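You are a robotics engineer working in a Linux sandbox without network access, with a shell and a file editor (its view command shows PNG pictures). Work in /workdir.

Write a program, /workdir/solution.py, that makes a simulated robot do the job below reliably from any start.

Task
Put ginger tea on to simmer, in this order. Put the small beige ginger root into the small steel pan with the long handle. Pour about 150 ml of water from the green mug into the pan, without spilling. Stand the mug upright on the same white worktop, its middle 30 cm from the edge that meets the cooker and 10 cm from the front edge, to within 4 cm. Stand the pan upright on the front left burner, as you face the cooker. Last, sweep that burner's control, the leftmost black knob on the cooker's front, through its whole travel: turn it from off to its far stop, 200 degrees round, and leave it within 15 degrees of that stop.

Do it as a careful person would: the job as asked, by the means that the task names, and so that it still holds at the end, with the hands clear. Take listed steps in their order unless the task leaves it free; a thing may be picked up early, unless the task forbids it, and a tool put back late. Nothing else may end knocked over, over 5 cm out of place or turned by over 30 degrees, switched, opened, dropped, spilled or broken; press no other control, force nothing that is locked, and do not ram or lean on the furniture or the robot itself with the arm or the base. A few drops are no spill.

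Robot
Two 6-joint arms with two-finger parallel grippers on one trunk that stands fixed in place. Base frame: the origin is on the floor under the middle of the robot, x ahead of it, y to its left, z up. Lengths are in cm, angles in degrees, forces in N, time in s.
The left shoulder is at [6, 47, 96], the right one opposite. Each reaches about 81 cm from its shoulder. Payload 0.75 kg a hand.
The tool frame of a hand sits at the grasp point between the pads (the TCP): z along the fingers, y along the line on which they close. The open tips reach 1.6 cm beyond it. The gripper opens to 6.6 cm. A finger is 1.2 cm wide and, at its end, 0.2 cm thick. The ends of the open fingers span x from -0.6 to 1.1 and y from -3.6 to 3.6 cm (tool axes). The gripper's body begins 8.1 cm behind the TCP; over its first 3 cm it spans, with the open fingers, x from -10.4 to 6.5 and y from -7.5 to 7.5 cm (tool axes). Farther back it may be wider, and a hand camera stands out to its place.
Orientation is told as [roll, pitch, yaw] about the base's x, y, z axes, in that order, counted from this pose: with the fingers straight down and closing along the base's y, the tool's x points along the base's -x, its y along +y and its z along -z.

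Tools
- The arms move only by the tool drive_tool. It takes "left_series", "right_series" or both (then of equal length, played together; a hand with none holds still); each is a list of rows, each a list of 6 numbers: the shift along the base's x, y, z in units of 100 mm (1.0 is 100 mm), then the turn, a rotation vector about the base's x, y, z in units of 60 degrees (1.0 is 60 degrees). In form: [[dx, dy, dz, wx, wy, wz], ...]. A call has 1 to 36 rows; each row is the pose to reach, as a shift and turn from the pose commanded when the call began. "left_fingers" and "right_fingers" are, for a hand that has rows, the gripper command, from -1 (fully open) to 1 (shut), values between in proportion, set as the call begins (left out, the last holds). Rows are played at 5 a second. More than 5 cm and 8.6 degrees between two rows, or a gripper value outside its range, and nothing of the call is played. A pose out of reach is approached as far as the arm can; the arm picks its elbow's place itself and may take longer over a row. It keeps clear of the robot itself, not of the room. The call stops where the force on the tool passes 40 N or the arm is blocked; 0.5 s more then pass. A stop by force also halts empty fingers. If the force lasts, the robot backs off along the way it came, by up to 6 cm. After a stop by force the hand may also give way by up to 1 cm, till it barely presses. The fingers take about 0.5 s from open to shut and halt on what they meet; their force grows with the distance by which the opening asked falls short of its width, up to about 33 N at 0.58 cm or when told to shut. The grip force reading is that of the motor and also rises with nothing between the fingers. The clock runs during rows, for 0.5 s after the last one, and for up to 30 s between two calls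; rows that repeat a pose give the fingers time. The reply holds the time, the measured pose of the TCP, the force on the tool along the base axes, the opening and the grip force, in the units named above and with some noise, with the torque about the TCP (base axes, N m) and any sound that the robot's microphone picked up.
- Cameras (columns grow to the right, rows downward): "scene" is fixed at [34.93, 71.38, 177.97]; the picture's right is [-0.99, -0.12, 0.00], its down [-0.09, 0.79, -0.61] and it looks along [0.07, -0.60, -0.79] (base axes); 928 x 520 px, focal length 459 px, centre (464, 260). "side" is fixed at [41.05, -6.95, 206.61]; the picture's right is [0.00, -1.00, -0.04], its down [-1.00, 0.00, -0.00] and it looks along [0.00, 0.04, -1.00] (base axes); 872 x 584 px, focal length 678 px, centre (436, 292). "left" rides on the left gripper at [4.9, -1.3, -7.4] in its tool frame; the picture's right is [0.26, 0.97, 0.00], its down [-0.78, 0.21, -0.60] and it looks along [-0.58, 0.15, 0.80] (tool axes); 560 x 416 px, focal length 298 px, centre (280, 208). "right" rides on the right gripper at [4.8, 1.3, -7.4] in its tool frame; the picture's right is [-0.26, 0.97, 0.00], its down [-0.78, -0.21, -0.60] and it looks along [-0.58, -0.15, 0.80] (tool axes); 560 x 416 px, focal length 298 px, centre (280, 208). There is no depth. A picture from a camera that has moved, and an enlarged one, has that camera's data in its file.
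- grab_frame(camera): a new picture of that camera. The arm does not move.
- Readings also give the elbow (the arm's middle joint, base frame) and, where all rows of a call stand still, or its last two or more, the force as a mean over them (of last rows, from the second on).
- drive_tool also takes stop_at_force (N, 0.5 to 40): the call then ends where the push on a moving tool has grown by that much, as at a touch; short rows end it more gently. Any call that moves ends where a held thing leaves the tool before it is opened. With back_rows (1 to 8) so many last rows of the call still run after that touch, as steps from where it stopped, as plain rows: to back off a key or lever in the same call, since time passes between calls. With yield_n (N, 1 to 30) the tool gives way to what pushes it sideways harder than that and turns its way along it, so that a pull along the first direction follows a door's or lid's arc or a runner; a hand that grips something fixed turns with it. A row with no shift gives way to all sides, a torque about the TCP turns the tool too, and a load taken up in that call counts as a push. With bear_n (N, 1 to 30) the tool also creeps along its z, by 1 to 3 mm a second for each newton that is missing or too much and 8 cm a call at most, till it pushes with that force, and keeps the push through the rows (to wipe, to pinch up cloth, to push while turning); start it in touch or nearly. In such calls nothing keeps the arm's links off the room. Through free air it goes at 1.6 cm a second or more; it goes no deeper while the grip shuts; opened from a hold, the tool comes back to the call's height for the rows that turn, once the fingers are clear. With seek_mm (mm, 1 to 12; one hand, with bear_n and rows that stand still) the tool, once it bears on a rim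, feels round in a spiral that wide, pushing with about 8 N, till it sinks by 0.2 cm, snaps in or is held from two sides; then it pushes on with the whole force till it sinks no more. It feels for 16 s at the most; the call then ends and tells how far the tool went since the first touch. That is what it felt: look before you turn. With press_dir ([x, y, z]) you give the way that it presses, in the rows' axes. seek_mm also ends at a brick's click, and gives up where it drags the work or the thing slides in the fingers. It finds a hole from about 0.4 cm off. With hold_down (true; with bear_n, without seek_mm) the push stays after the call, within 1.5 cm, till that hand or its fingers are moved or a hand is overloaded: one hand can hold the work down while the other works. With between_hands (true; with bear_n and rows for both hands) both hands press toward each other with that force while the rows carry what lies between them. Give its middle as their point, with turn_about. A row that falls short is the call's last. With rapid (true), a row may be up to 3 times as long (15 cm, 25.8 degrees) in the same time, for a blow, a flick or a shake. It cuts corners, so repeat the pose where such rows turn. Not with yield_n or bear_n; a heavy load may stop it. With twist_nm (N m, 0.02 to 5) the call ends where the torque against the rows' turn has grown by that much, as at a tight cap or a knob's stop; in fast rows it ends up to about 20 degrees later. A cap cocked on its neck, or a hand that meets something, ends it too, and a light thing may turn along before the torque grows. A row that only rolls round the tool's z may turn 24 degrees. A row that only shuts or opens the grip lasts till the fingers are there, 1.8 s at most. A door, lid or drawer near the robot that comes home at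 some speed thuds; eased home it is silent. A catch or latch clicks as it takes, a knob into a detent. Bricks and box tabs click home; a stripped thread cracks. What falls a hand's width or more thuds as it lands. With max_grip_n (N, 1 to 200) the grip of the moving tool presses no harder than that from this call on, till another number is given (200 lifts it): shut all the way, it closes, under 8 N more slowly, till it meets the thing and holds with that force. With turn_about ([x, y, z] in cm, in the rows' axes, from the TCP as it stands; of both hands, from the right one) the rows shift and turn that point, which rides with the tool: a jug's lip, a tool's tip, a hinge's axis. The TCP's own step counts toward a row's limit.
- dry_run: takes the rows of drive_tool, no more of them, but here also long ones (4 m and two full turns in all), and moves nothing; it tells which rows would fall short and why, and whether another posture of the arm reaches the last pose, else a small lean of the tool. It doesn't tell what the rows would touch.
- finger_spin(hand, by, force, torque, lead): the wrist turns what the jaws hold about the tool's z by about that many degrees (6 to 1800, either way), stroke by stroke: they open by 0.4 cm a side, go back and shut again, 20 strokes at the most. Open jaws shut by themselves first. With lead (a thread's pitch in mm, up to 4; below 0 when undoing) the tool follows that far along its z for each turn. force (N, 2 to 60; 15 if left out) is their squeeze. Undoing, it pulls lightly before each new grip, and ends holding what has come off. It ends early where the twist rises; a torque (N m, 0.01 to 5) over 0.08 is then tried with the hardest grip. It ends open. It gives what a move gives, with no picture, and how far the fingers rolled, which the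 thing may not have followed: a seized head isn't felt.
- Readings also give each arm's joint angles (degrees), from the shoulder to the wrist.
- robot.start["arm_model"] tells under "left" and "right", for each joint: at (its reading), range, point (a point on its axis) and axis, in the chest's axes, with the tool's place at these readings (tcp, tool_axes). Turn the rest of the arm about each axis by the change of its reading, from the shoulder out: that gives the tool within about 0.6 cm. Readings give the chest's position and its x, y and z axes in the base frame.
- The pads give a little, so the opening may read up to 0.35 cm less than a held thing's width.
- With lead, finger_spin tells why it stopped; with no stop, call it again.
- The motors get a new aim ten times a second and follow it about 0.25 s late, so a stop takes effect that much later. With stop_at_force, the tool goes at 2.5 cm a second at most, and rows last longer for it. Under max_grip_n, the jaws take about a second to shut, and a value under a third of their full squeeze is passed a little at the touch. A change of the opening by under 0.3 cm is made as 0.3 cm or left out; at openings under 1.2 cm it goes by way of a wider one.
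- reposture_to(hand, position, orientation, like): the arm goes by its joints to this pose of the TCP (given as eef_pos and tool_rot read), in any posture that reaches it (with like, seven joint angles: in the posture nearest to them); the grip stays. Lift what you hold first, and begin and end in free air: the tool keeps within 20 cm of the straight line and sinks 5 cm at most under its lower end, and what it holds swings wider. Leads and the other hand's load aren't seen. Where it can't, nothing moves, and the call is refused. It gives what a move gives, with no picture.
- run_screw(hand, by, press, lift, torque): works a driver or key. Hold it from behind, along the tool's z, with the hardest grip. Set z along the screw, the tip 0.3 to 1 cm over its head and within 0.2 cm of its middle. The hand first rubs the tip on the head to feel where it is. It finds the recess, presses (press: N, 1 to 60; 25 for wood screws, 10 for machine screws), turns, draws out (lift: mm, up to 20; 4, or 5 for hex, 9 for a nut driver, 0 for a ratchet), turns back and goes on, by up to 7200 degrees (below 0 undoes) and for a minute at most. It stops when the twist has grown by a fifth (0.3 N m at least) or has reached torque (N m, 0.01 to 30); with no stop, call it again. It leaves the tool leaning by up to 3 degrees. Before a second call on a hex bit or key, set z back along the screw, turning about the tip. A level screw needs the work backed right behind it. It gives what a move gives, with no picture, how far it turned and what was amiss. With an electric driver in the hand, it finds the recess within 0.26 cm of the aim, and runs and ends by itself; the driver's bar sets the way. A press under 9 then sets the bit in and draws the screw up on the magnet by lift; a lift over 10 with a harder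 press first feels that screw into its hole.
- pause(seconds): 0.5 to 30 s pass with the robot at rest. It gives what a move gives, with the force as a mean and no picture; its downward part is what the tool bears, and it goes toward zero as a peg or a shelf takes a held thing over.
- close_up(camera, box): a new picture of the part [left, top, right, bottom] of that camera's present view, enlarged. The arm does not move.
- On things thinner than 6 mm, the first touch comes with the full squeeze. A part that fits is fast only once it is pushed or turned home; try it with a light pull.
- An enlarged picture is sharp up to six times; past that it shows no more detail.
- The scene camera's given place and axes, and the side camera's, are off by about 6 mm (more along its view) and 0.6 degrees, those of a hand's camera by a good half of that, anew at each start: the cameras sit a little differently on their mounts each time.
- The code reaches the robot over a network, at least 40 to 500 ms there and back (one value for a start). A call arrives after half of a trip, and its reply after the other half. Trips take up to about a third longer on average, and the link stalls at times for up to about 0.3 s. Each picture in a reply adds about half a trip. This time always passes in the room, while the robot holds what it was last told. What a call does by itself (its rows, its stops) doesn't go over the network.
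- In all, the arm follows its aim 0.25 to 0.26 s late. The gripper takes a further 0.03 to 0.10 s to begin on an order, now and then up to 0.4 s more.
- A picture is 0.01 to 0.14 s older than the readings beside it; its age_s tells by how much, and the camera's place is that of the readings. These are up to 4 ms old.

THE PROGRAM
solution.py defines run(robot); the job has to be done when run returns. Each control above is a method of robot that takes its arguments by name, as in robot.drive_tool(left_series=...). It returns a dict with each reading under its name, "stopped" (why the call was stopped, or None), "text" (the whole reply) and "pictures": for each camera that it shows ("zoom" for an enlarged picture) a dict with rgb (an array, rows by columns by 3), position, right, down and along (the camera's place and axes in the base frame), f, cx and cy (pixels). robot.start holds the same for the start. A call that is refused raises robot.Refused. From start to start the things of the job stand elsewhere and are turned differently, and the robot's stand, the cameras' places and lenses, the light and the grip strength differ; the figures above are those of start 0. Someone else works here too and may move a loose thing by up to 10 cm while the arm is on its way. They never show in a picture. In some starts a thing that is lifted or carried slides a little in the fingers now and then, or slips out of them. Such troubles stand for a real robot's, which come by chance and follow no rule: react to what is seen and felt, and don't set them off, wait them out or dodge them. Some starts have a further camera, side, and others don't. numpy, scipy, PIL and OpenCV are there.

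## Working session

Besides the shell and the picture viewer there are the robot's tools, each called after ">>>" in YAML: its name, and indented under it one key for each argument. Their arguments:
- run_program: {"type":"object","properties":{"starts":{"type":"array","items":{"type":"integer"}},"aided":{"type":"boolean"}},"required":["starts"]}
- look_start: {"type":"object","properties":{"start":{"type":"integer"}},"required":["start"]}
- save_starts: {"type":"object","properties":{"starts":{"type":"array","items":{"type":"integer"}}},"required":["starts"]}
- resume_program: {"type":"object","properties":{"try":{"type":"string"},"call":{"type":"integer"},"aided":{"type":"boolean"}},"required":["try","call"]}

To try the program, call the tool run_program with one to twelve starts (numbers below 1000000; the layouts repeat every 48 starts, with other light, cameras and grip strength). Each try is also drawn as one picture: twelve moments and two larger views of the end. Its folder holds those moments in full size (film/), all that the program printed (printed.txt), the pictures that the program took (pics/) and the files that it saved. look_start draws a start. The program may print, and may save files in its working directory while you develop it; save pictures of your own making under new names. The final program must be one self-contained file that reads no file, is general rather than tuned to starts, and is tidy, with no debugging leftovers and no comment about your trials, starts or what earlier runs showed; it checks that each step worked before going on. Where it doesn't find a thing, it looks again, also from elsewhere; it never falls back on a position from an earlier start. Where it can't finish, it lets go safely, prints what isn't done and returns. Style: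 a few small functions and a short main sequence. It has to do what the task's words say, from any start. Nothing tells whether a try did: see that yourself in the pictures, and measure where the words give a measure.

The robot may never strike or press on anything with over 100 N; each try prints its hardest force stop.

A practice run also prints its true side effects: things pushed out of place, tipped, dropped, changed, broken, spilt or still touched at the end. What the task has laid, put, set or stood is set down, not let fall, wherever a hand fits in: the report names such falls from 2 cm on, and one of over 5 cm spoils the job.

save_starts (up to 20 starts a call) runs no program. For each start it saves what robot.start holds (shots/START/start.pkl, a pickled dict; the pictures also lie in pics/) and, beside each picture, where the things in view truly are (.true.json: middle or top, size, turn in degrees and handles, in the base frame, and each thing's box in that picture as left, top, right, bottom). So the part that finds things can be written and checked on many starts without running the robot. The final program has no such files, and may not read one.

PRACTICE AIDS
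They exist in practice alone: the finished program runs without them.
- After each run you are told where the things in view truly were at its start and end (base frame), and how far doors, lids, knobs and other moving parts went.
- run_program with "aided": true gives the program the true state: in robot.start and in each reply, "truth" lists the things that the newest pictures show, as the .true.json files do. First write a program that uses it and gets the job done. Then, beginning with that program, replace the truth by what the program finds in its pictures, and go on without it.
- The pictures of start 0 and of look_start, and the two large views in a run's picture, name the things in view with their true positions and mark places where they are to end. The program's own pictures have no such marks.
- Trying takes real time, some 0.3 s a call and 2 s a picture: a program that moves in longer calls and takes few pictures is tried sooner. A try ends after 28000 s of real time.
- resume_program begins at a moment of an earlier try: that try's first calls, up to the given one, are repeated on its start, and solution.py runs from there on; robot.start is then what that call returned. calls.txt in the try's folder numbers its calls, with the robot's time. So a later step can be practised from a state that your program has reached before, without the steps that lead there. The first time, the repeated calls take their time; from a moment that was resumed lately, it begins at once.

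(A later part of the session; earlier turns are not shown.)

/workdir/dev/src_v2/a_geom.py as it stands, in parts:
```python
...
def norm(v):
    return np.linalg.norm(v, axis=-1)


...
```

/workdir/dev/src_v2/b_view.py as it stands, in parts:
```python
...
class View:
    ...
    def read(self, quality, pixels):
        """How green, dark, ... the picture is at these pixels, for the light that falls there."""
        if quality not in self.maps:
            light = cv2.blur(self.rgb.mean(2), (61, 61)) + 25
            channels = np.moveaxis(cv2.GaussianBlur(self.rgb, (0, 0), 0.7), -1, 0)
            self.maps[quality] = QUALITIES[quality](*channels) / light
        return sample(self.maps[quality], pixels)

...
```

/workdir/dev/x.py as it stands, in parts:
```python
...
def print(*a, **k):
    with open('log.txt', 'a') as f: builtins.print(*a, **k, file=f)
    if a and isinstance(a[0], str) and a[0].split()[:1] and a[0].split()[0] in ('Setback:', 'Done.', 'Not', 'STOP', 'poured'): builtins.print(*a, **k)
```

View /workdir/runs/088_start14400/film.png

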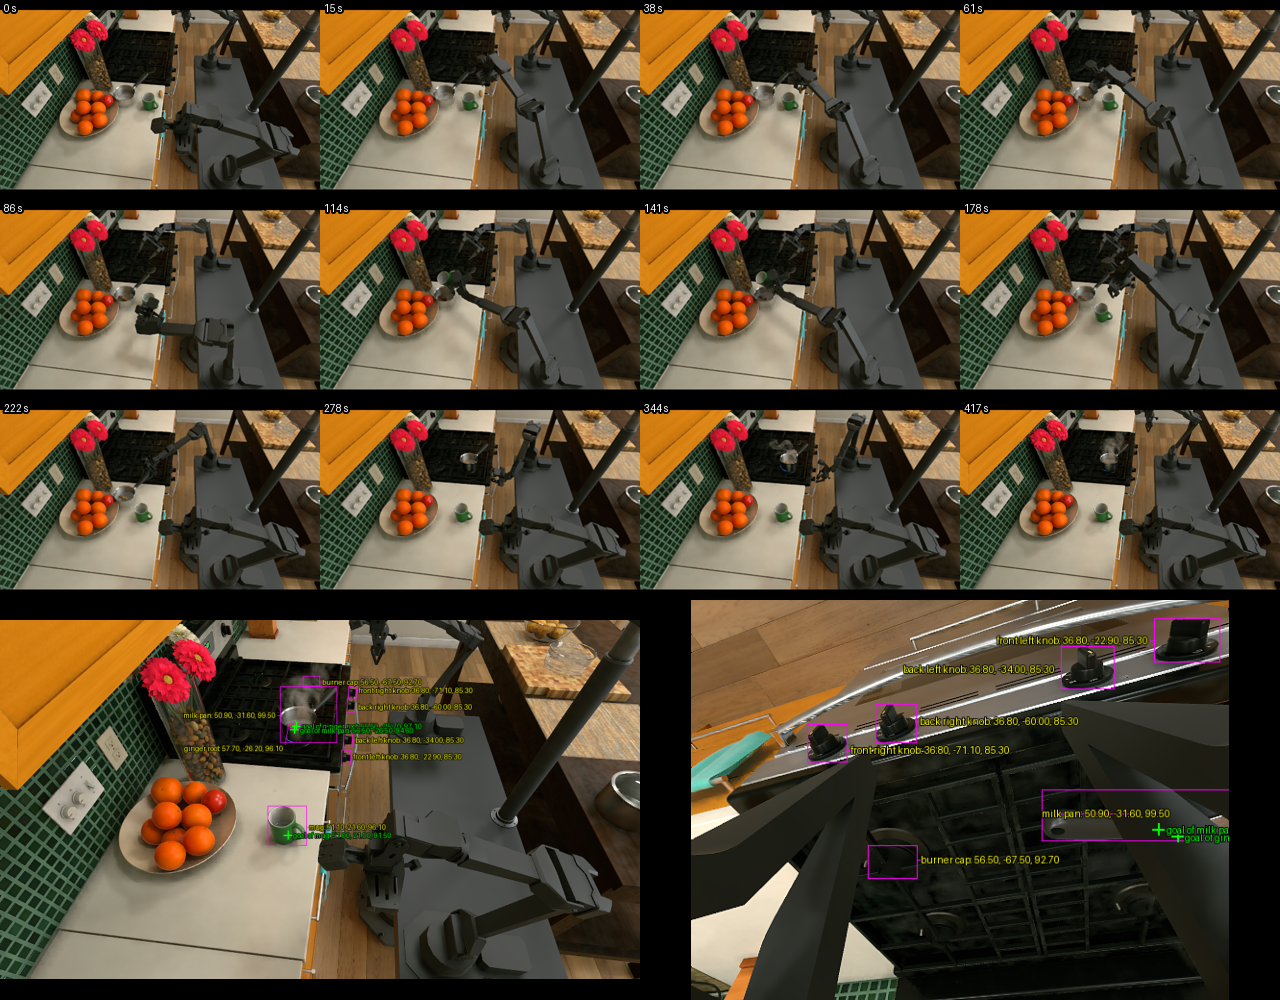

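```bash
cd /workdir && grep -H "^release" runs/0[5-8]*/log.txt | sed 's/[][]/ /g' | awk '{print $1, $4+$7, $4, $7, $9}' | sort -k2 -n -r | head -24; grep -n "def hand_cloud" -A16 src/*.py; grep -n "HAND_LENGTH\|FULL_STRETCH\|PAN_HEIGHT\|CAMERA_PLACE\|PAN_RADIUS" src/a_geom.py src/c_models.py | head; grep -n "GINGER_CLOUD" src/c_models.py
```

```text
runs/060_start30/log.txt:release 7.33 6.56 0.77 37
runs/088_start14400/log.txt:release 7.25 6.71 0.54 36
runs/080_start166/log.txt:release 7.17 5.94 1.23 41
runs/060_start22/log.txt:release 7.15 6.25 0.9 39
runs/067_start166/log.txt:release 7.13 6.1 1.03 40
runs/085_start9630/log.txt:release 7.09 6.25 0.84 39
runs/076_start166/log.txt:release 7.04 6.1 0.94 40
runs/085_start9636/log.txt:release 6.92 6.41 0.51 38
runs/058_start104/log.txt:release 6.91 6.41 0.5 38
runs/060_start121/log.txt:release 6.77 6.41 0.36 38
runs/075_start144/log.txt:release 6.76 6.41 0.35 38
runs/080_start144/log.txt:release 6.73 6.56 0.17 37
runs/058_start121/log.txt:release 6.73 6.25 0.48 39
runs/085_start9608/log.txt:release 6.72 6.41 0.31 38
runs/067_start144/log.txt:release 6.72 6.41 0.31 38
runs/088_start14422/log.txt:release 6.71 6.1 0.61 40
runs/076_start144/log.txt:release 6.64 6.1 0.54 40
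runs/060_start0/log.txt:release 6.64 6.1 0.54 40
runs/084_start0/log.txt:release 6.55 6.25 0.3 39
runs/075_start169/log.txt:release 6.47 5.79 0.68 42
runs/085_start9625/log.txt:release 6.36 6.1 0.26 40
runs/080_start0/log.txt:release 6.22 6.1 0.12 40
runs/080_start2/log.txt:release 6.08 5.48 0.6 44
runs/060_start36/log.txt:release 6.08 5.48 0.6 44
src/c_models.py:123:def hand_cloud(opening):
src/c_models.py-124-    """Points on the gripper, in its tool frame."""
src/c_models.py-125-    finger = np.vstack([block((-wide, wide + 0.2), (opening / 2, opening / 2 + thick), (z, z))
src/c_models.py-126-                        for z, wide, thick in resample([(1.6, 0.6, 0.2), (-2.4, 2, 1.8), (-6.4, 3, 2.7)], 9)])
src/c_models.py-127-    return np.vstack([finger, finger * [1, -1, 1], block((-3, 3), (-7.7, 7.7), (-11, -7.2)),
src/c_models.py-128-                      block((4, 6.5), (-2.4, 2.4), (-9.3, -6.8)), block((-10.4, -3), (-2.5, 2.5), (-14, -9)),
src/c_models.py-129-                      block((-3, 3), (-2.5, 2.5), (-20, -11))])
src/c_models.py-130-
src/c_models.py-131-
src/c_models.py-132-GINGER_CLOUD = np.vstack([block((-3.3, 3.3), (-0.7, 0.7), (0.7, 1.6)), block((-2, 2), (-1.4, 1.4), (0, 2.2))])
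src/c_models.py-133-MUG_CLOUD = np.vstack([tube(MUG_RADIUS, 0, MUG_HEIGHT), *(MUG_EAR + [0.5, y, 0] for y in (-0.8, 0.8))])
src/c_models.py-134-PAN_CLOUD = np.vstack([tube(PAN_RADIUS, 0, PAN_HEIGHT), block((-1, 1), (-7.6, -7.6), (PAN_HEIGHT, PAN_HEIGHT)),
src/c_models.py-135-                       block((7, 9), (-1, 1), (6.2, 6.2)), *(PAN_GRIP[:, :3] + [0, y, 1] for y in (-1.2, 0, 1.2))])
src/c_models.py-136-
src/c_models.py-137-
src/c_models.py-138-def placed(cloud, pose):
src/c_models.py-139-    return pose[:3] + cloud @ axes_of(pose).T
src/a_geom.py:19:UPPER_ARM, FOREARM, HAND_LENGTH, ELBOW_OFFSET = 30.6, 30.0, 20.0, 11.25
src/a_geom.py:20:FULL_STRETCH = 58.5
src/a_geom.py:21:CAMERA_PLACE = np.array([4.9, 0, -7.4])
src/a_geom.py:27:PAN_RADIUS, PAN_HEIGHT, HANDLE_COURSE = 6.8, 6.9, -125
src/c_models.py:65:    rim = (PAN_RADIUS + spout)[:, None] * heading(angles) + PAN_HEIGHT * Z
src/c_models.py:68:    at_rim = floor + (eye - floor) * (PAN_HEIGHT - 0.5) / max(eye[2] - 0.5, 0.1)
src/c_models.py:134:PAN_CLOUD = np.vstack([tube(PAN_RADIUS, 0, PAN_HEIGHT), block((-1, 1), (-7.6, -7.6), (PAN_HEIGHT, PAN_HEIGHT)),
132:GINGER_CLOUD = np.vstack([block((-3.3, 3.3), (-0.7, 0.7), (0.7, 1.6)), block((-2, 2), (-1.4, 1.4), (0, 2.2))])
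```

```bash
cd /workdir && head -16 runs/088_start14406/log.txt | cut -c1-200; ls runs/088_start14406; cat src/f_kitchen.py
```

```text
corner [(array([ 30.97, -19.05]), 0.91), (array([ 31.47, -18.  ]), 0.98)] [-4.52 -1.68  1.69]
locate [('ginger', array([ 34.26, -10.21,  91.4 ,  91.05]), 0.65), ('mug', array([ 39.61,   1.78,  91.4 , 149.43]), 0.41), ('pan', array([  56.27,   -2.54,   91.4 , -125.09]), 0.55)]
inspect ginger [35.11 -9.59 91.22 90.79] 0.67 [-4.58 -1.45  2.33]
near [35.14 -9.47 91.31 90.7 ] 0.63 [-4.56 -0.07  2.97]
at ginger [ 0.13 -0.12 -0.  ] [-4.4  8.3  1.4] [-0.4   0.21 -0.89]
touched [ 0.05 -0.08 -0.16] [  5.8 -13.8  10.6]
gripped [ 0.06 -0.01 -0.21] 2.39
STOP stopped in row 5 (left hand): the held thing left the tool; the commanded p
Setback: the ginger isn't between the fingers
locate [('mug', array([ 39.67,   1.87,  91.4 , 149.53]), 0.4), ('pan', array([  56.33,   -2.46,   91.4 , -125.11]), 0.55)]
inspect pan [  56.61   -1.36   91.74 -125.11] 0.62 [-4.04 -1.37  2.88]
ginger area 0.2750666080251375
locate [('ginger', array([ 32.7 ,  -8.13,  91.4 , 115.66]), 0.48)]
inspect ginger [ 33.74  -7.71  90.58 109.01] 0.6 [-4.76 -1.82  1.58]
near [ 33.52  -7.58  90.91 109.85] 0.54 [-4.81 -0.2   2.23]
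at ginger [-0.02  0.08 -0.12] [-10.5  21.4  -5.9] [-0.29  0.21 -0.94]
calls.txt
film
film.png
log.txt
p005.pkl
p006.pkl
p009.pkl
p012.pkl
p013.pkl
p016.pkl
p019.pkl
p033.pkl
p034.pkl
p037.pkl
p040.pkl
p041.pkl
p044.pkl
p048.pkl
p059.pkl
p070.pkl
p073.pkl
p074.pkl
p077.pkl
p078.pkl
p083.pkl
p084.pkl
p087.pkl
p091.pkl
p097.pkl
p106.pkl
p107.pkl
p109.pkl
p110.pkl
p112.pkl
p113.pkl
p115.pkl
p116.pkl
p119.pkl
p120.pkl
p122.pkl
p123.pkl
p139.pkl
p140.pkl
p143.pkl
p144.pkl
p147.pkl
p148.pkl
p155.pkl
p158.pkl
p162.pkl
p181.pkl
p185.pkl
p187.pkl
p196.pkl
p206.pkl
p216.pkl
p225.pkl
p234.pkl
p244.pkl
p254.pkl
pics
printed.txt
solution.py


class Kitchen:
    """The hands, the fixed cameras, where the things were last seen, and the worktop's corner at the cooker."""

    def __init__(self, robot):
        readings = dict(robot.start)
        self.left, self.right = Hand(robot, "left", readings), Hand(robot, "right", readings)
        self.cameras = [name for name in ("scene", "side") if name in robot.start["pictures"]]
        self.corner = self.burner = None
        self.poses = {}
        self.water_to_keep = None

    def fixed_views(self, place, radius):
        """Each fixed camera's enlarged picture of what lies round a place."""
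        for camera in self.cameras:
            whole = View(self.left.call("grab_frame", camera=camera)["pictures"][camera])
            view = View(self.left.call("close_up", camera=camera, box=whole.box(place, radius))["pictures"]["zoom"])
            view.rotate(squaring_turn(whole, 0.5), view.eye)
            yield view

    def hand_views(self, places):
        """Pictures from the left hand, which looks at each of these places in turn."""
        for place in places:
            self.left.hover(place, 26, 75)
            yield self.left.look()

    def find(self, view, thing, near, reach, near_by=False):
        """The pose of a thing on the worktop, within reach (x, y) of a pose, or None.

        The right hand sees the pan at a flat angle, where the arm's error in height matters much.
        """
        shifts = grid((*reach, 3 * (near_by and thing is PAN)), (1.15 * thing.margin, 1.15 * thing.margin, 1))
        x, y, _ = (near[:3] + shifts - self.corner).T
        shifts = shifts[(x > 0) & (y > 0) & (x < (37 if thing.name == "pan" else 27))]
        return find(view.without_cooker(self.corner) if thing is PAN else view, thing, near, shifts, near_by)

    def park(self):
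        self.right.park()
        self.left.park()

    def survey(self):
        """Finds the worktop's corner, which counts once a near look shows it where another picture did."""
        self.park()
        ahead = np.array([48.0, 8, WORKTOP_Z])
        spots = [ahead + [-8, y, 0] for y in (-5, -17, 7)]
        for guess in map(find_corner, chain(self.fixed_views(ahead, 50), self.hand_views(spots))):
            if guess is not None:
                self.corner = find_corner(next(self.hand_views([guess + [4, 8, 0]])))
                print('corner', [(p[:2], round(float(s), 2)) for n, p, s in LOG[-2:]], turn_of(self.left.skew))  #dbg
                if self.corner is not None and norm(self.corner - guess) < 4:
                    return self.locate(GINGER, MUG, PAN)
        raise Setback("the worktop's corner wasn't found")

    def locate(self, *things):
        """Seeks things all over the worktop, from one viewpoint after another."""
        self.park()
        middle = np.r_[self.corner + [18, 22, 0], 0]
        spots = [self.corner + [x, y, 0] for x, y in ((12, 20), (22, 12), (12, 35))]
        for view in chain(self.fixed_views(middle[:3], 30), self.hand_views(spots)):
            found = {thing.name: self.find(view, thing, middle, (18, 22)) for thing in things}
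            print('locate', [(n, p[:4], round(float(s), 2)) for n, p, s in LOG[-len(things):]])  #dbg
            self.poses.update({name: pose for name, pose in found.items() if pose is not None})
            things = [thing for thing in things if found[thing.name] is None]
            if not things:
                return
        raise Setback(f"the {things[0].name} wasn't found")

    def on_worktop(self, thing):
        return self.poses[thing.name][1] > self.corner[1]

    def inspect(self, hand, thing, go_and_look):
        """Takes a near look at a thing, following it if it has been moved. Gives its pose and the view."""
        for _ in range(LOOKS):
            expected = self.poses[thing.name]
            view = go_and_look(expected)
            seen = self.find(view, thing, expected, (11, 11), near_by=True)
            print('inspect', LOG[-1][0], LOG[-1][1][:4], round(LOG[-1][2], 2), turn_of(hand.skew))  #dbg
            if seen is None:
                if not hand.load:
                    self.locate(PAN if thing is BOWL else thing)
            elif norm(seen[:2] - expected[:2]) > 3:
                self.poses[thing.name] = np.r_[seen[:2], expected[2], seen[3:]]
            else:
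                self.poses[thing.name] = seen
                return seen, view
        raise Setback(f"the {thing.name} doesn't show from near by")

    def look_down(self, hand, thing, spot, distance, dip, aside=0.12):
        """Inspects a thing from above, aiming at a spot given in its own frame, each time from farther off."""
        distances = iter(distance + 2 * np.arange(LOOKS))

        def go_and_look(pose):
            hand.hover(placed(spot, pose), next(distances), dip, aside)
            return hand.hide_load(hand.look())
        return self.inspect(hand, thing, go_and_look)

    def overlook_pan(self):
        def go_and_look(pose):
            self.right.overlook(pose[:3] + 12 * Z, 34)
            return self.right.look()
        self.inspect(self.right, PAN, go_and_look)

    def obstacles(self, *things):
        return cKDTree(np.vstack([placed(thing.cloud, self.poses[thing.name]) for thing in things]))
```

```bash
cd /workdir && cat > dev/t45.py <<'EOF'
import glob,re
import numpy as np
n=0
for f in sorted(glob.glob('runs/0[4-9]*/log.txt')):
    if '084' in f: continue
    L=open(f).read().split('\n')
    loc={}
    n+=1
    for l in L:
        if l.startswith('locate'):
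            for m in re.finditer(r"\('(\w+)', array\(\[([^\]]*)\]", l):
                v=np.array([float(x) for x in m.group(2).split(',')])
                if m.group(1) in loc and np.linalg.norm(v[:2]-loc[m.group(1)])>3.5: print(f, 'relocate', m.group(1), loc[m.group(1)], v[:2])
                loc[m.group(1)]=v[:2]
        elif l.startswith('inspect'):
            m=re.match(r"inspect (\w+) \[([^\]]*)\] ([\d.-]+)", l)
            if not m or m.group(1) not in loc: continue
            v=np.array([float(x) for x in m.group(2).split()])
            if np.linalg.norm(v[:2]-loc[m.group(1)])>3.5: print(f, m.group(1), loc[m.group(1)], v[:2], m.group(3))
            loc[m.group(1)]=v[:2]
        elif l.startswith('rolled') or l.startswith('over'):
            loc.pop('mug',None)
print(n)
EOF
python3 dev/t45.py
```

```text
runs/044_start0/log.txt pan [66.43  7.51] [ 56.5  -26.51] 0.53
runs/044_start3/log.txt pan [61.9 24.8] [ 50.64 -10.35] 0.59
runs/044_start6/log.txt pan [56.55 -1.78] [ 46.43 -37.  ] 0.65
runs/045_start2/log.txt pan [61.23  2.57] [ 49.95 -32.34] 0.63
runs/045_start21/log.txt pan [61.3  22.09] [ 52.67 -13.77] 0.59
runs/045_start6/log.txt pan [56.45 -1.66] [ 45.71 -37.47] 0.62
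runs/045_start8/log.txt pan [66.07  7.63] [ 55.89 -26.22] 0.57
runs/046_start10/log.txt pan [55.75 18.37] [ 46.63 -16.85] 0.59
runs/046_start17/log.txt pan [60.18 14.29] [ 48.61 -15.61] 0.64
runs/046_start22/log.txt pan [66.79  8.25] [ 54.78 -25.07] 0.6
runs/046_start24/log.txt pan [55.81  8.99] [ 46.65 -26.9 ] 0.61
runs/046_start27/log.txt pan [59.58 13.64] [ 53.64 -21.69] 0.59
runs/046_start27/log.txt pan [ 52.53 -23.49] [ 54.19 -19.76] 0.55
runs/046_start29/log.txt pan [61.18 22.39] [ 50.03 -13.22] 0.58
runs/046_start46/log.txt pan [61.49  2.79] [ 50.85 -30.8 ] 0.61
runs/046_start9/log.txt pan [56.7  -0.69] [ 46.76 -36.63] 0.61
runs/049_start59/log.txt pan [56.94 17.56] [ 46.12 -16.11] 0.59
runs/049_start60/log.txt pan [55.94 17.55] [ 48.87 -18.25] 0.59
runs/049_start60/log.txt pan [ 50.04 -21.74] [ 40.51 -12.33] 0.28
runs/049_start60/log.txt relocate pan [ 40.51 -12.33] [68.19 20.45]
runs/049_start60/log.txt relocate pan [68.19 20.45] [36.91 38.47]
runs/049_start60/log.txt relocate pan [36.91 38.47] [66.17 11.91]
runs/049_start60/log.txt relocate pan [66.17 11.91] [66.91 22.57]
runs/049_start60/log.txt relocate pan [66.91 22.57] [65.05 26.98]
runs/049_start60/log.txt pan [65.05 26.98] [35.03 -9.84] 0.26
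runs/049_start60/log.txt relocate pan [35.03 -9.84] [68.19 20.4 ]
runs/049_start60/log.txt relocate pan [68.19 20.4 ] [37.85 40.17]
runs/049_start60/log.txt relocate pan [37.85 40.17] [65.57 16.53]
runs/049_start60/log.txt relocate pan [66.9  18.86] [67.4  22.67]
runs/049_start60/log.txt pan [67.4  22.67] [ 43.29 -17.2 ] 0.25
runs/049_start60/log.txt relocate pan [ 43.29 -17.2 ] [67.78  9.78]
runs/049_start60/log.txt relocate pan [67.78  9.78] [37.93 38.91]
runs/049_start60/log.txt relocate pan [37.93 38.91] [65.98 14.34]
runs/049_start60/log.txt relocate pan [65.98 14.34] [66.57 22.34]
runs/049_start60/log.txt relocate pan [66.57 22.34] [63.14 28.87]
runs/049_start60/log.txt pan [63.14 28.87] [ 36.65 -10.18] 0.24
runs/049_start60/log.txt relocate pan [ 36.65 -10.18] [67.33 18.69]
runs/049_start60/log.txt relocate pan [67.33 18.69] [38.07 38.66]
runs/049_start60/log.txt relocate pan [38.07 38.66] [67.05 16.88]
runs/049_start60/log.txt relocate pan [67.05 16.88] [66.28 22.06]
runs/049_start60/log.txt relocate pan [66.28 22.06] [66.85 30.18]
runs/049_start68/log.txt pan [62.07 17.55] [ 52.76 -18.67] 0.54
runs/049_start73/log.txt pan [66.18  7.23] [ 55.53 -27.08] 0.61
runs/049_start78/log.txt pan [66.05  7.48] [ 55.92 -26.24] 0.54
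runs/049_start79/log.txt pan [61.05 22.56] [ 51.27 -12.78] 0.54
runs/049_start84/log.txt pan [66.39  7.78] [ 55.4 -26.4] 0.61
runs/049_start85/log.txt pan [60.3  12.92] [ 50.96 -21.78] 0.59
runs/049_start86/log.txt relocate mug [45.98 29.04] [39.46 31.59]
runs/049_start86/log.txt relocate pan [68.5  43.11] [72.88 46.12]
runs/049_start86/log.txt relocate ginger [37.9  38.02] [36.55 53.46]
runs/049_start86/log.txt relocate mug [39.46 31.59] [61.01 42.5 ]
runs/049_start86/log.txt relocate pan [72.88 46.12] [67.37 42.54]
runs/049_start86/log.txt relocate ginger [36.55 53.46] [51.55 30.31]
runs/049_start86/log.txt relocate mug [61.01 42.5 ] [63.08 38.66]
runs/049_start86/log.txt relocate pan [67.37 42.54] [72.21 46.04]
runs/049_start86/log.txt relocate ginger [51.55 30.31] [35.12 66.98]
runs/049_start86/log.txt relocate mug [63.08 38.66] [61.81 44.53]
runs/049_start86/log.txt relocate pan [72.21 46.04] [62.82 38.06]
runs/049_start86/log.txt relocate ginger [35.12 66.98] [36.7  34.67]
runs/049_start86/log.txt relocate mug [61.81 44.53] [36.6  37.78]
runs/049_start86/log.txt relocate pan [62.82 38.06] [68.8  42.91]
runs/049_start86/log.txt relocate pan [68.8  42.91] [72.27 45.68]
runs/049_start86/log.txt relocate ginger [37.91 37.9 ] [36.71 67.73]
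runs/049_start86/log.txt relocate mug [37.03 38.24] [40.64 36.79]
runs/049_start86/log.txt relocate ginger [36.71 67.73] [50.97 30.72]
runs/049_start86/log.txt relocate mug [40.64 36.79] [62.58 37.92]
runs/049_start86/log.txt relocate ginger [50.97 30.72] [35.97 73.06]
runs/049_start86/log.txt relocate mug [62.58 37.92] [61.87 45.11]
runs/049_start86/log.txt relocate pan [72.14 41.4 ] [67.52 42.89]
runs/049_start86/log.txt relocate ginger [35.97 73.06] [29.76 39.11]
runs/049_start86/log.txt relocate mug [61.87 45.11] [45.09 26.94]
runs/049_start86/log.txt relocate pan [67.52 42.89] [61.87 22.45]
runs/049_start86/log.txt relocate ginger [29.76 39.11] [38.7 10.7]
runs/049_start86/log.txt relocate mug [34.3  42.06] [37.76 34.35]
runs/049_start87/log.txt pan [60.62 22.62] [ 50.32 -10.62] 0.56
runs/049_start92/log.txt pan [60.29 18.1 ] [ 51.   -16.23] 0.56
runs/049_start93/log.txt pan [55.12  8.3 ] [ 46.18 -23.11] 0.63
runs/049_start93/log.txt pan [ 46.18 -23.11] [ 45.99 -26.83] 0.63
runs/056_start86/log.txt relocate ginger [47.85 14.81] [39.26 11.05]
runs/058_start119/log.txt relocate ginger [32.88 16.81] [38.36  9.92]
runs/060_start86/log.txt relocate ginger [38.95  6.83] [39.35 11.53]
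runs/067_start166/log.txt pan [66.79  7.88] [64.43 11.7 ] 0.54
runs/073_start27/log.txt relocate mug [42.85 28.86] [45.85 26.93]
runs/073_start27/log.txt relocate mug [45.85 26.93] [48.29  7.34]
runs/073_start27/log.txt relocate mug [48.29  7.34] [41.19 25.03]
runs/075_start150/log.txt pan [55.7  -2.05] [57.92  4.43] 0.33
runs/075_start150/log.txt pan [57.92  4.43] [61.65 -1.31] 0.52
runs/075_start150/log.txt pan [61.65 -1.31] [58.14  1.78] 0.36
runs/080_start150/log.txt relocate ginger [59.1   3.23] [ 34.6  -10.12]
runs/082_start4816/log.txt pan [57.18 17.63] [68.57 26.6 ] 0.26
runs/082_start4816/log.txt relocate pan [68.57 26.6 ] [57.26 17.49]
runs/082_start4826/log.txt relocate ginger [55.39  6.58] [33.87  8.36]
runs/085_start9641/log.txt relocate pan [60.08 22.25] [53.64 10.07]
runs/085_start9641/log.txt relocate pan [53.36  9.15] [70.97 18.71]
runs/085_start9641/log.txt relocate pan [70.97 18.71] [69.04 33.12]
runs/085_start9641/log.txt relocate pan [68.85 33.43] [53.03  9.93]
runs/085_start9641/log.txt relocate pan [52.38 10.38] [71.66 29.21]
runs/085_start9641/log.txt relocate pan [71.66 29.21] [64.35 38.13]
runs/085_start9641/log.txt relocate pan [64.35 38.13] [71.52 36.26]
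runs/085_start9641/log.txt relocate pan [71.52 36.26] [53.68  9.94]
runs/085_start9641/log.txt relocate pan [52.57 10.47] [72.2  17.65]
runs/085_start9641/log.txt relocate pan [72.18 17.8 ] [66.63 34.67]
runs/085_start9641/log.txt relocate pan [66.63 34.67] [52.95 10.12]
runs/085_start9641/log.txt relocate pan [53.08  9.31] [70.53 44.56]
runs/085_start9641/log.txt relocate pan [70.53 44.56] [69.91 34.9 ]
runs/085_start9641/log.txt relocate pan [68.48 33.45] [53.51  9.8 ]
runs/085_start9641/log.txt relocate pan [52.34 10.45] [71.65 16.54]
runs/085_start9641/log.txt relocate pan [71.65 16.54] [67.47 35.9 ]
runs/088_start14429/log.txt relocate ginger [59.11 14.14] [37.62 10.67]
191
```

```bash
cd /workdir && cat src/a_geom.py src/b_view.py src/c_models.py | grep -v "#dbg"
```

```text
"""Ginger tea: ginger into the pan, water from the mug, mug aside, pan on the burner, knob round.

Lengths are in cm, angles in degrees, places in the robot's base frame.
"""
import copy
from collections import namedtuple
from itertools import chain, product

import cv2
import numpy as np
from scipy import ndimage
from scipy.spatial import ConvexHull, cKDTree
from scipy.spatial.transform import Rotation

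X, Y, Z = np.eye(3)
FINGERS_DOWN = np.diag([-1.0, 1.0, -1.0])

SHOULDERS = {"left": np.array([6.0, 47.0, 96.0]), "right": np.array([6.0, -47.0, 96.0])}
UPPER_ARM, FOREARM, HAND_LENGTH, ELBOW_OFFSET = 30.6, 30.0, 20.0, 11.25
FULL_STRETCH = 58.5
CAMERA_PLACE = np.array([4.9, 0, -7.4])
JOINT_RANGE = np.array([(-175, 175), (-104, 70), (0, 0), (2, 178), (-175, 175), (-105, 126), (-175, 175)])

WORKTOP_Z, GRATE_Z, CLEAR_Z = 91.4, 94.6, 108.0
MUG_RADIUS, MUG_BORE, MUG_HEIGHT, MUG_DEPTH, EAR_COURSE = 3.87, 3.5, 9.5, 8.9, 162
HOOKED_AXES, CARRYING_TIP = Rotation.from_rotvec([62, -95, -72], degrees=True).as_matrix(), 32
PAN_RADIUS, PAN_HEIGHT, HANDLE_COURSE = 6.8, 6.9, -125
DIAL_RADIUS, KNOB_TRAVEL = 3.1, 200
LOOKS = 5


# ---------------------------------------------------------------- geometry

def norm(v):
    return np.linalg.norm(v, axis=-1)


def unit(v):
    v = np.asarray(v, float)
    return v / norm(v)[..., None]


def heading(angle):
    """Level unit vector(s) at this angle from the base's x axis."""
    a = np.radians(angle)
    return np.stack([np.cos(a), np.sin(a), np.zeros_like(a)], -1)


def bearing(v):
    return np.degrees(np.arctan2(v[1], v[0]))


def wrap(angle):
    return (angle + 180) % 360 - 180


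def turn(vector):
    """Rotation matrix of a rotation vector."""
    return Rotation.from_rotvec(vector, degrees=True).as_matrix()


def turn_of(matrix):
    return Rotation.from_matrix(matrix).as_rotvec(degrees=True)


def angle_between(a, b):
    return np.degrees(np.arccos(np.clip(unit(a) @ unit(b), -1, 1)))


def swing_between(a, b):
    """The shortest rotation vector that turns one direction into another."""
    axis = np.cross(a, b)
    return axis / max(norm(axis), 1e-9) * angle_between(a, b)


def tool_axes(along, closing):
    z = unit(along)
    y = unit(closing - z * (closing @ z))
    return np.column_stack([np.cross(y, z), y, z])


def tipped_up(axes, angle):
    return turn(angle * unit(np.cross(axes[:, 2], Z))) @ axes


def aim(course, dip):
    """Tool axes that point along a course, dipped below level, the jaws closing level."""
    d = np.radians(dip)
    return tool_axes(heading(course) * np.cos(d) - Z * np.sin(d), heading(course + 90))


# ---------------------------------------------------------------- pictures

def sample(image, pixels):
    return ndimage.map_coordinates(image, [pixels[..., 1] - 0.5, pixels[..., 0] - 0.5], order=1, mode="nearest")


class View:
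    """A picture with its camera; `hidden` marks the pixels that the hand's own fingers cover."""

    def __init__(self, picture):
        self.rgb = np.asarray(picture["rgb"], np.float32)
        self.eye = np.array(picture["position"], float)
        self.axes = np.array([picture[k] for k in ("right", "down", "along")], float)
        self.f, self.centre = picture["f"], np.array([picture["cx"], picture["cy"]], float)
        self.size = np.array(self.rgb.shape[1::-1])
        self.hidden = np.zeros(self.rgb.shape[:2], np.uint8)
        self.maps = {}

    def project(self, points):
        c = (points - self.eye) @ self.axes.T
        return self.centre + self.f * c[..., :2] / np.maximum(c[..., 2:], 0.05)

    def rays(self, pixels):
        return unit((pixels - self.centre) / self.f @ self.axes[:2] + self.axes[2])

    def scale(self, points):
        """Pixels to the cm at these points."""
        return self.f / np.maximum((points - self.eye) @ self.axes[2], 1.0)

    def box(self, place, radius):
        """A part of the picture, of the picture's shape, that holds this much round a place."""
        half = np.minimum(radius * self.scale(place) * self.size / self.size[1], self.size / 2)
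        middle = np.clip(self.project(place), half, self.size - half)
        return np.r_[middle - half, middle + half].round().astype(int).tolist()

    def shows(self, pixels):
        inside = np.all((pixels > 1) & (pixels < self.size - 1), -1)
        u, v = np.moveaxis(np.clip(pixels, 0, self.size - 1).astype(int), -1, 0)
        return inside & (self.hidden[v, u] == 0)

    def read(self, quality, pixels):
        """How green, dark, ... the picture is at these pixels, for the light that falls there."""
        if quality not in self.maps:
            light = cv2.blur(self.rgb.mean(2), (61, 61)) + 25
            channels = np.moveaxis(cv2.GaussianBlur(self.rgb, (0, 0), 0.7), -1, 0)
            self.maps[quality] = QUALITIES[quality](*channels) / light
        return sample(self.maps[quality], pixels)

    def without_cooker(self, corner):
        """The same view with all to the right of the worktop hidden."""
        view = copy.copy(self)
        rays = self.rays(np.dstack(np.meshgrid(*(np.arange(n) + 0.5 for n in self.size))))
        beside = self.eye[1] + rays[..., 1] * (corner[2] - self.eye[2]) / np.minimum(rays[..., 2], -1e-3)
        view.hidden = self.hidden | (beside < corner[1] + 0.8)
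        return view

    def hide(self, points):
        outline = self.project(points).clip(-5000, 5000).astype(np.int32)
        cv2.fillConvexPoly(self.hidden, cv2.convexHull(outline), 1)

    def hide_fingers(self, tcp, axes, opening):
        ribs = [(1.8, -0.8, 0.8, -0.15, 0.45), (-3.5, -3.5, 2.3, 0.2, 2.7), (-5.5, -4.6, 3.1, 0.4, 3.1),
                (-7.0, -4.6, 3.0, 0.5, 3.1)]
        for side in (-1, 1):
            corners = np.array([(x, side * (opening / 2 + y), z)
                                for z, *box in ribs for x in box[:2] for y in box[2:]])
            self.hide(tcp + corners @ axes.T)
        smooth = cv2.medianBlur(self.rgb.astype(np.uint8), 5).astype(float)
        grey = (smooth.max(2) < 150) & (np.ptp(smooth, axis=2) < 12 + 0.33 * smooth.max(2))
        self.hidden = cv2.dilate(cv2.dilate(self.hidden, np.ones((9, 9))) & grey, np.ones((9, 9)))

    def rotate(self, rotation, pivot):
        self.eye = pivot + rotation @ (self.eye - pivot)
        self.axes = self.axes @ rotation.T


QUALITIES = {
    "green": lambda r, g, b: 3 * np.maximum(g - r, -0.1 * g),
    "dark": lambda r, g, b: -0.45 * (r + g + b),
    "tan": lambda r, g, b: 2.5 * np.minimum(0.8 * r - b, 4 * (g - 0.5 * r)),
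    "pale": lambda r, g, b: 3 * r,
    "white": lambda r, g, b: 1.3 * np.minimum(np.minimum(r, g), b),
}


def squaring_turn(view, doubt):
    """The rotation that makes the room's straight edges in a view run along the base axes."""
    grey = np.sqrt(view.rgb.mean(2) * 255).astype(np.uint8)
    found = cv2.createLineSegmentDetector().detect(grey)[0]
    if found is None:
        return np.eye(3)
    ends = found.reshape(-1, 2, 2) + 0.5
    length = norm(ends[:, 1] - ends[:, 0])
    keep = (length > 12) & view.shows(ends.mean(1))
    if keep.sum() < 5:
        return np.eye(3)
    rays, length = view.rays(ends[keep]), length[keep]
    normals = unit(np.cross(rays[:, 0], rays[:, 1]))
    noise = np.hypot(0.5 / length, 0.004)[:, None] * np.sqrt(1 - unit(rays.sum(1)) ** 2).clip(0.2)
    doubt = np.radians(doubt)
    steps = np.linspace(-2.4, 2.4, 15) * doubt
    tries = np.stack(np.meshgrid(steps, steps, steps), -1).reshape(-1, 3)
    misses = (normals + np.cross(tries[:, None], normals)) / (noise + 0.17 * doubt)
    votes = np.exp(-0.5 * (misses ** 2).min(2)) @ np.minimum(length, 80)
    best = Rotation.from_rotvec(tries[np.argmax(votes * np.exp(-0.02 * (norm(tries) / doubt) ** 2))])
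    each = np.arange(len(normals))
    for width in (4, 3, 3, 2, 1.5, 1.5, 1.5):
        n = best.apply(normals)
        axis = np.abs(n / noise).argmin(1)
        miss = (n / noise)[each, axis]
        slope = np.cross(n, np.eye(3)[axis]) / noise[each, axis, None]
        weighted = slope.T / (1 + (miss / width) ** 2) ** 2
        step = np.linalg.solve(weighted @ slope + np.eye(3) / doubt ** 2,
                               weighted @ miss + best.as_rotvec() / doubt ** 2)
        best = Rotation.from_rotvec(-step) * best
    return best.as_matrix()


# ---------------------------------------------------------------- fitting outlines to pictures
# A pose is [x, y, z, yaw, lean about x, lean about y]. A model takes the camera's place in the
# thing's own frame and gives the edges seen from there.

Edge = namedtuple("Edge", "points inward seen quality")


def axes_of(pose):
    return turn([pose[4], pose[5], 0]) @ turn(Z * pose[3])


def pose_of(place, axes):
    lean = swing_between(Z, axes[:, 2])
    return np.r_[place, bearing(turn(-lean) @ axes[:, 0]), lean[:2]]


def curve_edge(points, inward, eye, quality, seen=True):
    """An edge along a curve; the quality is higher on the side that `inward` points to."""
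    across = unit(np.cross(np.gradient(points, axis=0), points - eye))
    across *= np.where((across * inward).sum(1) < 0, -1, 1)[:, None]
    return Edge(points, across, np.broadcast_to(seen, len(points)), quality)


def bar_edges(spine, half_width, half_depth, eye, quality):
    """Both sides of a bar of oval section whose spine lies in the x-z plane."""
    along = unit(np.gradient(spine, axis=0))
    across = unit(np.cross(along, spine - eye))
    reach = np.hypot(half_width * across[:, 1], half_depth * (across * np.cross(along, Y)).sum(1))
    return [Edge(spine + s * reach[:, None] * across, -s * across, np.ones(len(spine), bool), quality)
            for s in (1, -1)]


def hull_edge(points, eye, quality):
    """The outline of a convex body."""
    sight = aim(bearing(points.mean(0) - eye), angle_between(Z, points.mean(0) - eye) - 90)
    local = (points - eye) @ sight
    flat = local[:, :2] / np.maximum(local[:, 2:], 0.5)
    corners = ConvexHull(flat).vertices
    corners = np.r_[corners, corners[0]]
    length = np.r_[0, np.cumsum(norm(np.diff(flat[corners], axis=0)))]
    at = np.linspace(0, length[-1], 48, endpoint=False)
    outline = np.column_stack([np.interp(at, length, column) for column in points[corners].T])
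    return curve_edge(outline, points.mean(0) - outline, eye, quality)


def resample(table, count):
    table = np.array(table, float)
    at = np.linspace(0, len(table) - 1, count)
    return np.column_stack([np.interp(at, np.arange(len(table)), column) for column in table.T])


def placed_edges(view, model, pose):
    axes = axes_of(pose)
    return [Edge(pose[:3] + e.points @ axes.T, e.inward @ axes.T, e.seen, e.quality)
            for e in model((view.eye - pose[:3]) @ axes)]


def contrast(view, model, pose, shifts, margin):
    """For each shift of the pose, how plainly the picture shows the model's outline (at most 1)."""
    total, count, expected = 0, 0, 0
    for edge in placed_edges(view, model, pose):
        points, step = edge.points[edge.seen] + shifts[:, None], margin * edge.inward[edge.seen]
        inner, outer = view.project(points + step), view.project(points - step)
        rise = view.read(edge.quality.strip("~"), inner) - view.read(edge.quality.strip("~"), outer)
        rise = 0.5 * np.tanh(np.abs(rise) * 3) if "~" in edge.quality else np.tanh(rise * 1.5)
        shown = view.shows(inner) & view.shows(outer)
        total, count, expected = total + (rise * shown).sum(1), count + shown.sum(1), expected + len(edge.seen)
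    return total / np.maximum(0.5 * (count + expected), 1)


def grid(reach, step):
    """Shifts of up to `reach` along x, y and z."""
    lines = [np.arange(-int(r / s), int(r / s) + 1) * s for r, s in zip(reach, np.broadcast_to(step, 3))]
    return np.stack(np.meshgrid(*lines), -1).reshape(-1, 3)


def candidates(view, model, pose, shifts, yaws, margin, count):
    """The best few, well apart, of all these shifts and turns of a pose."""
    poses = [pose + np.r_[0, 0, 0, yaw, 0, 0] for yaw in yaws]
    scores = np.array([contrast(view, model, p, shifts, margin) for p in poses])
    found = []
    for _ in range(count):
        i, j = np.unravel_index(scores.argmax(), scores.shape)
        found.append(poses[i] + np.r_[shifts[j], 0, 0, 0])
        scores[:, norm(shifts - shifts[j]) < 1.5] = -1
    return found


def search(view, model, pose, shifts, yaws, margin):
    return candidates(view, model, pose, shifts, yaws, margin, 1)[0]


def edge_offsets(view, edge, reach):
    """How far inward of each point of an edge the picture has a step, and how clear that is."""
    offsets = np.linspace(-1.5, 1.5, 31) * reach
    pixels = view.project(edge.points[:, None] + offsets[:, None] * edge.inward[:, None])
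    profile = view.read(edge.quality.strip("~"), pixels)
    width = np.clip(1.0 / np.median(view.scale(edge.points)) / (0.1 * reach), 1.2, 4)
    rise = ndimage.gaussian_filter1d(profile, width, order=1, mode="nearest") * width * 2.5
    rise = np.abs(rise) if "~" in edge.quality else rise
    peak = (rise * np.exp(-0.5 * (offsets / reach) ** 2))[:, 2:-2].argmax(1) + 2
    before, at, after = (rise[np.arange(len(peak)), peak + k] for k in (-1, 0, 1))
    exact = peak + np.clip(0.5 * (after - before) / np.maximum(2 * at - before - after, 1e-6), -1, 1)
    clear = np.clip((at - 0.05) / 0.15, 0, 1)
    return (exact - 15) * 0.1 * reach, clear, edge.seen & view.shows(pixels[:, 10:21]).all(1)


def fit(views, model, pose, doubt, reach=0.8):
    """Settles a pose on the edges in the views. Gives it with the share of the outline that agrees."""
    start, doubt = np.array(pose, float), np.array(doubt, float)
    pose, free = start.copy(), np.flatnonzero(doubt)
    for reach in reach * np.array([1, 1, 0.7, 0.5, 0.35, 0.25, 0.25]):
        slopes, misses, weights, counted, seen = [], [], [], [], 0
        spins = np.radians([turn_of(axes_of(pose + 0.01 * step) @ axes_of(pose).T) * 100 for step in np.eye(6)[3:]])
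        for view in views:
            for edge in placed_edges(view, model, pose):
                near = max(reach, 2 / np.median(view.scale(edge.points)))
                miss, clear, shown = edge_offsets(view, edge, near)
                slopes.append(np.c_[edge.inward, np.cross(edge.points - pose[:3], edge.inward) @ spins.T][:, free])
                misses.append(miss)
                weights.append(clear * shown / (1 + (2 * miss / near) ** 2) ** 2)
                counted.append(shown)
                seen += edge.seen.sum()
        slope, miss, weight = np.vstack(slopes), np.concatenate(misses), np.concatenate(weights)
        weighted, prior = slope.T * weight / 0.15 ** 2, 1 / doubt[free] ** 2
        pose[free] += np.linalg.solve(weighted @ slope + np.diag(prior),
                                      weighted @ miss - prior * (pose - start)[free])
    return pose, weight.sum() / max(np.concatenate(counted).sum(), 0.5 * seen)


def best_fit(view, model, poses, doubt, reach):
    return max((fit([view], model, pose, doubt, reach) for pose in poses), key=lambda found: found[1])


# ---------------------------------------------------------------- the things' shapes

MUG_EAR = resample([(4.3, 0, 7.7), (5.3, 0, 8.05), (6.3, 0, 7.75), (6.95, 0, 6.8), (7.15, 0, 5.5),
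                    (6.75, 0, 4.1), (6.0, 0, 3.0), (5.2, 0, 2.3), (4.3, 0, 1.95)], 17)
PAN_GRIP = resample([(9.4, 0, 5.5, 1.2), (11, 0, 5.95, 1.15), (13, 0, 6.5, 1.33), (15, 0, 7.1, 1.48),
                     (17, 0, 7.65, 1.52), (19, 0, 8.2, 1.5), (20.3, 0, 8.55, 1.4)], 22)
PAN_GRIP_SKIN = np.vstack([[x, 0, z] + heading(np.arange(0, 360, 15)) @ [wide * Y, wide * (0.7 * Z - 0.2 * X), 0 * X]
                           for x, _, z, wide in [*PAN_GRIP[::3], (21.2, 0, 8.8, 0.95), (21.7, 0, 8.95, 0.3)]])


def before_cylinder(points, eye, radius, height):
    """Which points have an upright cylinder on their line of sight, before or behind them."""
    ray = points - eye
    nearest = -(ray[:, :2] @ eye[:2]) / (ray[:, :2] ** 2).sum(1)
    rise = np.where(np.abs(ray[:, 2]) < 1e-6, 1e-6, ray[:, 2])
    ends = np.sort(np.column_stack([-eye[2] / rise, (height - eye[2]) / rise]), 1)
    t = np.clip(nearest, ends[:, 0], ends[:, 1])
    return norm(eye[:2] + t[:, None] * ray[:, :2]) < radius


def mug_body(eye):
    facing = bearing(eye)
    half = np.degrees(np.arccos(MUG_RADIUS / max(norm(eye[:2]), MUG_RADIUS + 0.1)))
    heights = np.linspace(1, MUG_HEIGHT - 0.5, 14)[:, None] * Z
    edges = [curve_edge(MUG_RADIUS * heading(a) + heights, -heading(a), eye, "green")
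             for a in (facing - half, facing + half)]
    front = heading(facing + np.linspace(-0.9, 0.9, 20) * half)
    around = heading(facing + np.linspace(-180, 180, 36, endpoint=False))
    if eye[2] > -2.5:
        foot = curve_edge(3.32 * front + 0.55 * Z, Z, eye, "green")
        edges.append(foot._replace(points=foot.points - 0.55 * foot.inward))
    else:
        edges.append(curve_edge(3.35 * around, around, eye, "green"))
    if eye[2] > MUG_HEIGHT + 1.5:
        edges.append(curve_edge(3.75 * around + MUG_HEIGHT * Z, around, eye, "green"))
    else:
        edges.append(curve_edge(3.85 * front + (MUG_HEIGHT - 0.05) * Z, -Z, eye, "green"))
    return edges


def mug_ear(eye):
    return [e._replace(seen=~before_cylinder(e.points, eye, MUG_RADIUS + 0.2, MUG_HEIGHT))
            for e in bar_edges(MUG_EAR, 0.75, 0.45, eye, "green")]


def mug_model(eye):
    return mug_body(eye) + mug_ear(eye)


def pan_handle(eye):
    edges = bar_edges(PAN_GRIP[:, :3], PAN_GRIP[:, 3], 1.05, eye, "dark")
    arc = np.radians(np.linspace(20, 160, 6))
    root = np.column_stack([9.1 - 0.25 * np.sin(arc), 1.1 * np.cos(arc), 5.4 + 0.9 * np.sin(arc)])
    return edges + [curve_edge(root, X, eye, "dark")]


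def pan_handle_end_on(eye):
    return [hull_edge(PAN_GRIP_SKIN, eye, "dark")]


def pan_bowl(eye, spout=0.0):
    angles = np.linspace(-180, 180, 48, endpoint=False)
    spout = spout * np.exp(-((angles + 90) / 17) ** 2)
    rim = (PAN_RADIUS + spout)[:, None] * heading(angles) + PAN_HEIGHT * Z
    far = heading(bearing(eye) + 180 + np.linspace(-70, 70, 16))
    floor = 6.1 * far + 0.5 * Z
    at_rim = floor + (eye - floor) * (PAN_HEIGHT - 0.5) / max(eye[2] - 0.5, 0.1)
    return [curve_edge(rim, -heading(angles), eye, "~dark"),
            curve_edge(floor, Z, eye, "~dark", norm(at_rim[:, :2]) < 6)]


def pan_model(eye):
    return pan_handle(eye) + pan_bowl(eye, spout=0.85)


def ginger_model(eye):
    around = heading(np.linspace(0, 360, 28, endpoint=False))
    radii, centre = np.array([3.2, 1.35, 1.05]), 1.05 * Z
    towards = unit((eye - centre) / radii)
    side = unit(np.cross(towards, X + 0.01 * Y))
    ring = around[:, :1] * side + around[:, 1:2] * np.cross(towards, side)
    return [curve_edge(centre + ring * radii, -ring * radii, eye, "tan")]


def burner_model(eye):
    """The part of a burner's pale ring that its cap doesn't hide."""
    around = heading(bearing(eye) + np.linspace(-120, 120, 42))
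    return [curve_edge(5.6 * around, -around, eye, "pale")]


def corner_model(eye):
    """The worktop's corner between its front edge and the cooker."""
    run = np.linspace(1, 32, 32)[:, None]
    face = Z * (eye[0] < 0)
    return [curve_edge(run * X + 0.4 * Y, Y, eye, "white"), curve_edge(run * Y - 2.9 * face, X + face, eye, "white")]


def dial_model(eye):
    """The dial plate of a cooker knob; z is the knob's axis, x is up. Its foot is lost against a dark gap."""
    around = heading(np.linspace(-140, 140, 41))
    return [curve_edge(DIAL_RADIUS * around + 0.2 * Z, -around, eye, "dark")]


def mark_model(eye):
    """The yellow mark on a knob's bar."""
    line = np.linspace(0.6, 1.6, 12)[:, None] * X + 2.9 * Z
    return [curve_edge(line + 0.14 * s * Y, -s * Y, eye, "tan") for s in (1, -1)]


# ---------------------------------------------------------------- keeping clear

def block(xs, ys, zs):
    lines = [np.linspace(low, high, int((high - low) / 1.2) + 2) for low, high in (xs, ys, zs)]
    return np.stack(np.meshgrid(*lines), -1).reshape(-1, 3)


def tube(radius, low, high):
    ring = radius * heading(np.arange(0, 360, 50 / radius))
    return np.vstack([ring + z * Z for z in np.arange(high, low - 0.1, -0.95)])


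def hand_cloud(opening):
    """Points on the gripper, in its tool frame."""
    finger = np.vstack([block((-wide, wide + 0.2), (opening / 2, opening / 2 + thick), (z, z))
                        for z, wide, thick in resample([(1.6, 0.6, 0.2), (-2.4, 2, 1.8), (-6.4, 3, 2.7)], 9)])
    return np.vstack([finger, finger * [1, -1, 1], block((-3, 3), (-7.7, 7.7), (-11, -7.2)),
                      block((4, 6.5), (-2.4, 2.4), (-9.3, -6.8)), block((-10.4, -3), (-2.5, 2.5), (-14, -9)),
                      block((-3, 3), (-2.5, 2.5), (-20, -11))])


GINGER_CLOUD = np.vstack([block((-3.3, 3.3), (-0.7, 0.7), (0.7, 1.6)), block((-2, 2), (-1.4, 1.4), (0, 2.2))])
MUG_CLOUD = np.vstack([tube(MUG_RADIUS, 0, MUG_HEIGHT), *(MUG_EAR + [0.5, y, 0] for y in (-0.8, 0.8))])
PAN_CLOUD = np.vstack([tube(PAN_RADIUS, 0, PAN_HEIGHT), block((-1, 1), (-7.6, -7.6), (PAN_HEIGHT, PAN_HEIGHT)),
                       block((7, 9), (-1, 1), (6.2, 6.2)), *(PAN_GRIP[:, :3] + [0, y, 1] for y in (-1.2, 0, 1.2))])


def placed(cloud, pose):
    return pose[:3] + cloud @ axes_of(pose).T


def clearance(cloud, obstacles):
    """The least distance, counted up to 2 cm, from a cloud of points to a tree of obstacles."""
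    return min(obstacles.query(cloud, distance_upper_bound=2)[0].min(), 2)
```

```bash
cd /workdir && cat src/e_find.py | grep -v "#dbg"; wc -l src/*.py
```

```text
# ---------------------------------------------------------------- finding things

# `body` is the part of `model` that is sought first, turned by each of `yaws`, to within `margin`.
Thing = namedtuple("Thing", "name body model cloud yaws margin sure least_width free_width")
MUG = Thing("mug", mug_body, mug_model, MUG_CLOUD, [0], 0.7, 0.33, 0.35, 2.3)
PAN = Thing("pan", pan_bowl, pan_model, PAN_CLOUD, [0], 0.3, 0.42, 1.0, 6.6)
BOWL = PAN._replace(model=pan_bowl, sure=0.38)
GINGER = Thing("ginger", ginger_model, ginger_model, GINGER_CLOUD, range(0, 180, 15), 0.6, 0.45, 1.0, 4.2)


def find(view, thing, near, shifts, near_by):
    """The pose of a thing that stands at one of these shifts from a pose, or None.

    From near by, its height is fitted too, and a fainter outline will do, the more so where it was expected.
    """
    spots = candidates(view, thing.body, np.r_[near[:4], 0, 0], shifts, thing.yaws, thing.margin, 6)
    if thing.model is not thing.body:
        around = grid((1.8 * thing.margin,) * 2 + (0,), 0.6 * thing.margin + 0.1)
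        spots = [search(view, thing.model, spot, around, range(0, 360, 5), 0.38) for spot in spots]

    def certainty(found):
        pose, score = found
        return score / thing.sure / (1 if not near_by else 0.75 if norm(pose[:2] - near[:2]) > 2 else 0.55)
    doubt = [2, 2, near_by, 15 * (thing is not BOWL), 0, 0]
    pose, score = max((fit([view], thing.model, spot, doubt, 0.6) for spot in spots), key=certainty)
    pose[3] = wrap(pose[3])
    return pose if certainty((pose, score)) > 1 else None


def find_corner(view):
    pose = search(view, corner_model, np.r_[38, -5, WORKTOP_Z, 0, 0, 0], grid((20, 35, 0), 0.7), [0], 0.8)
    pose, score = fit([view], corner_model, pose, [2, 2, 0, 0, 0, 0])
    return pose[:3] if score > 0.5 else None
   90 src/a_geom.py
  252 src/b_view.py
  144 src/c_models.py
  278 src/d_arm.py
   38 src/e_find.py
  105 src/f_kitchen.py
   93 src/g_ginger.py
  204 src/h_mug.py
  134 src/i_pan.py
   63 src/k_knob.py
   42 src/z_main.py
 1443 total
```

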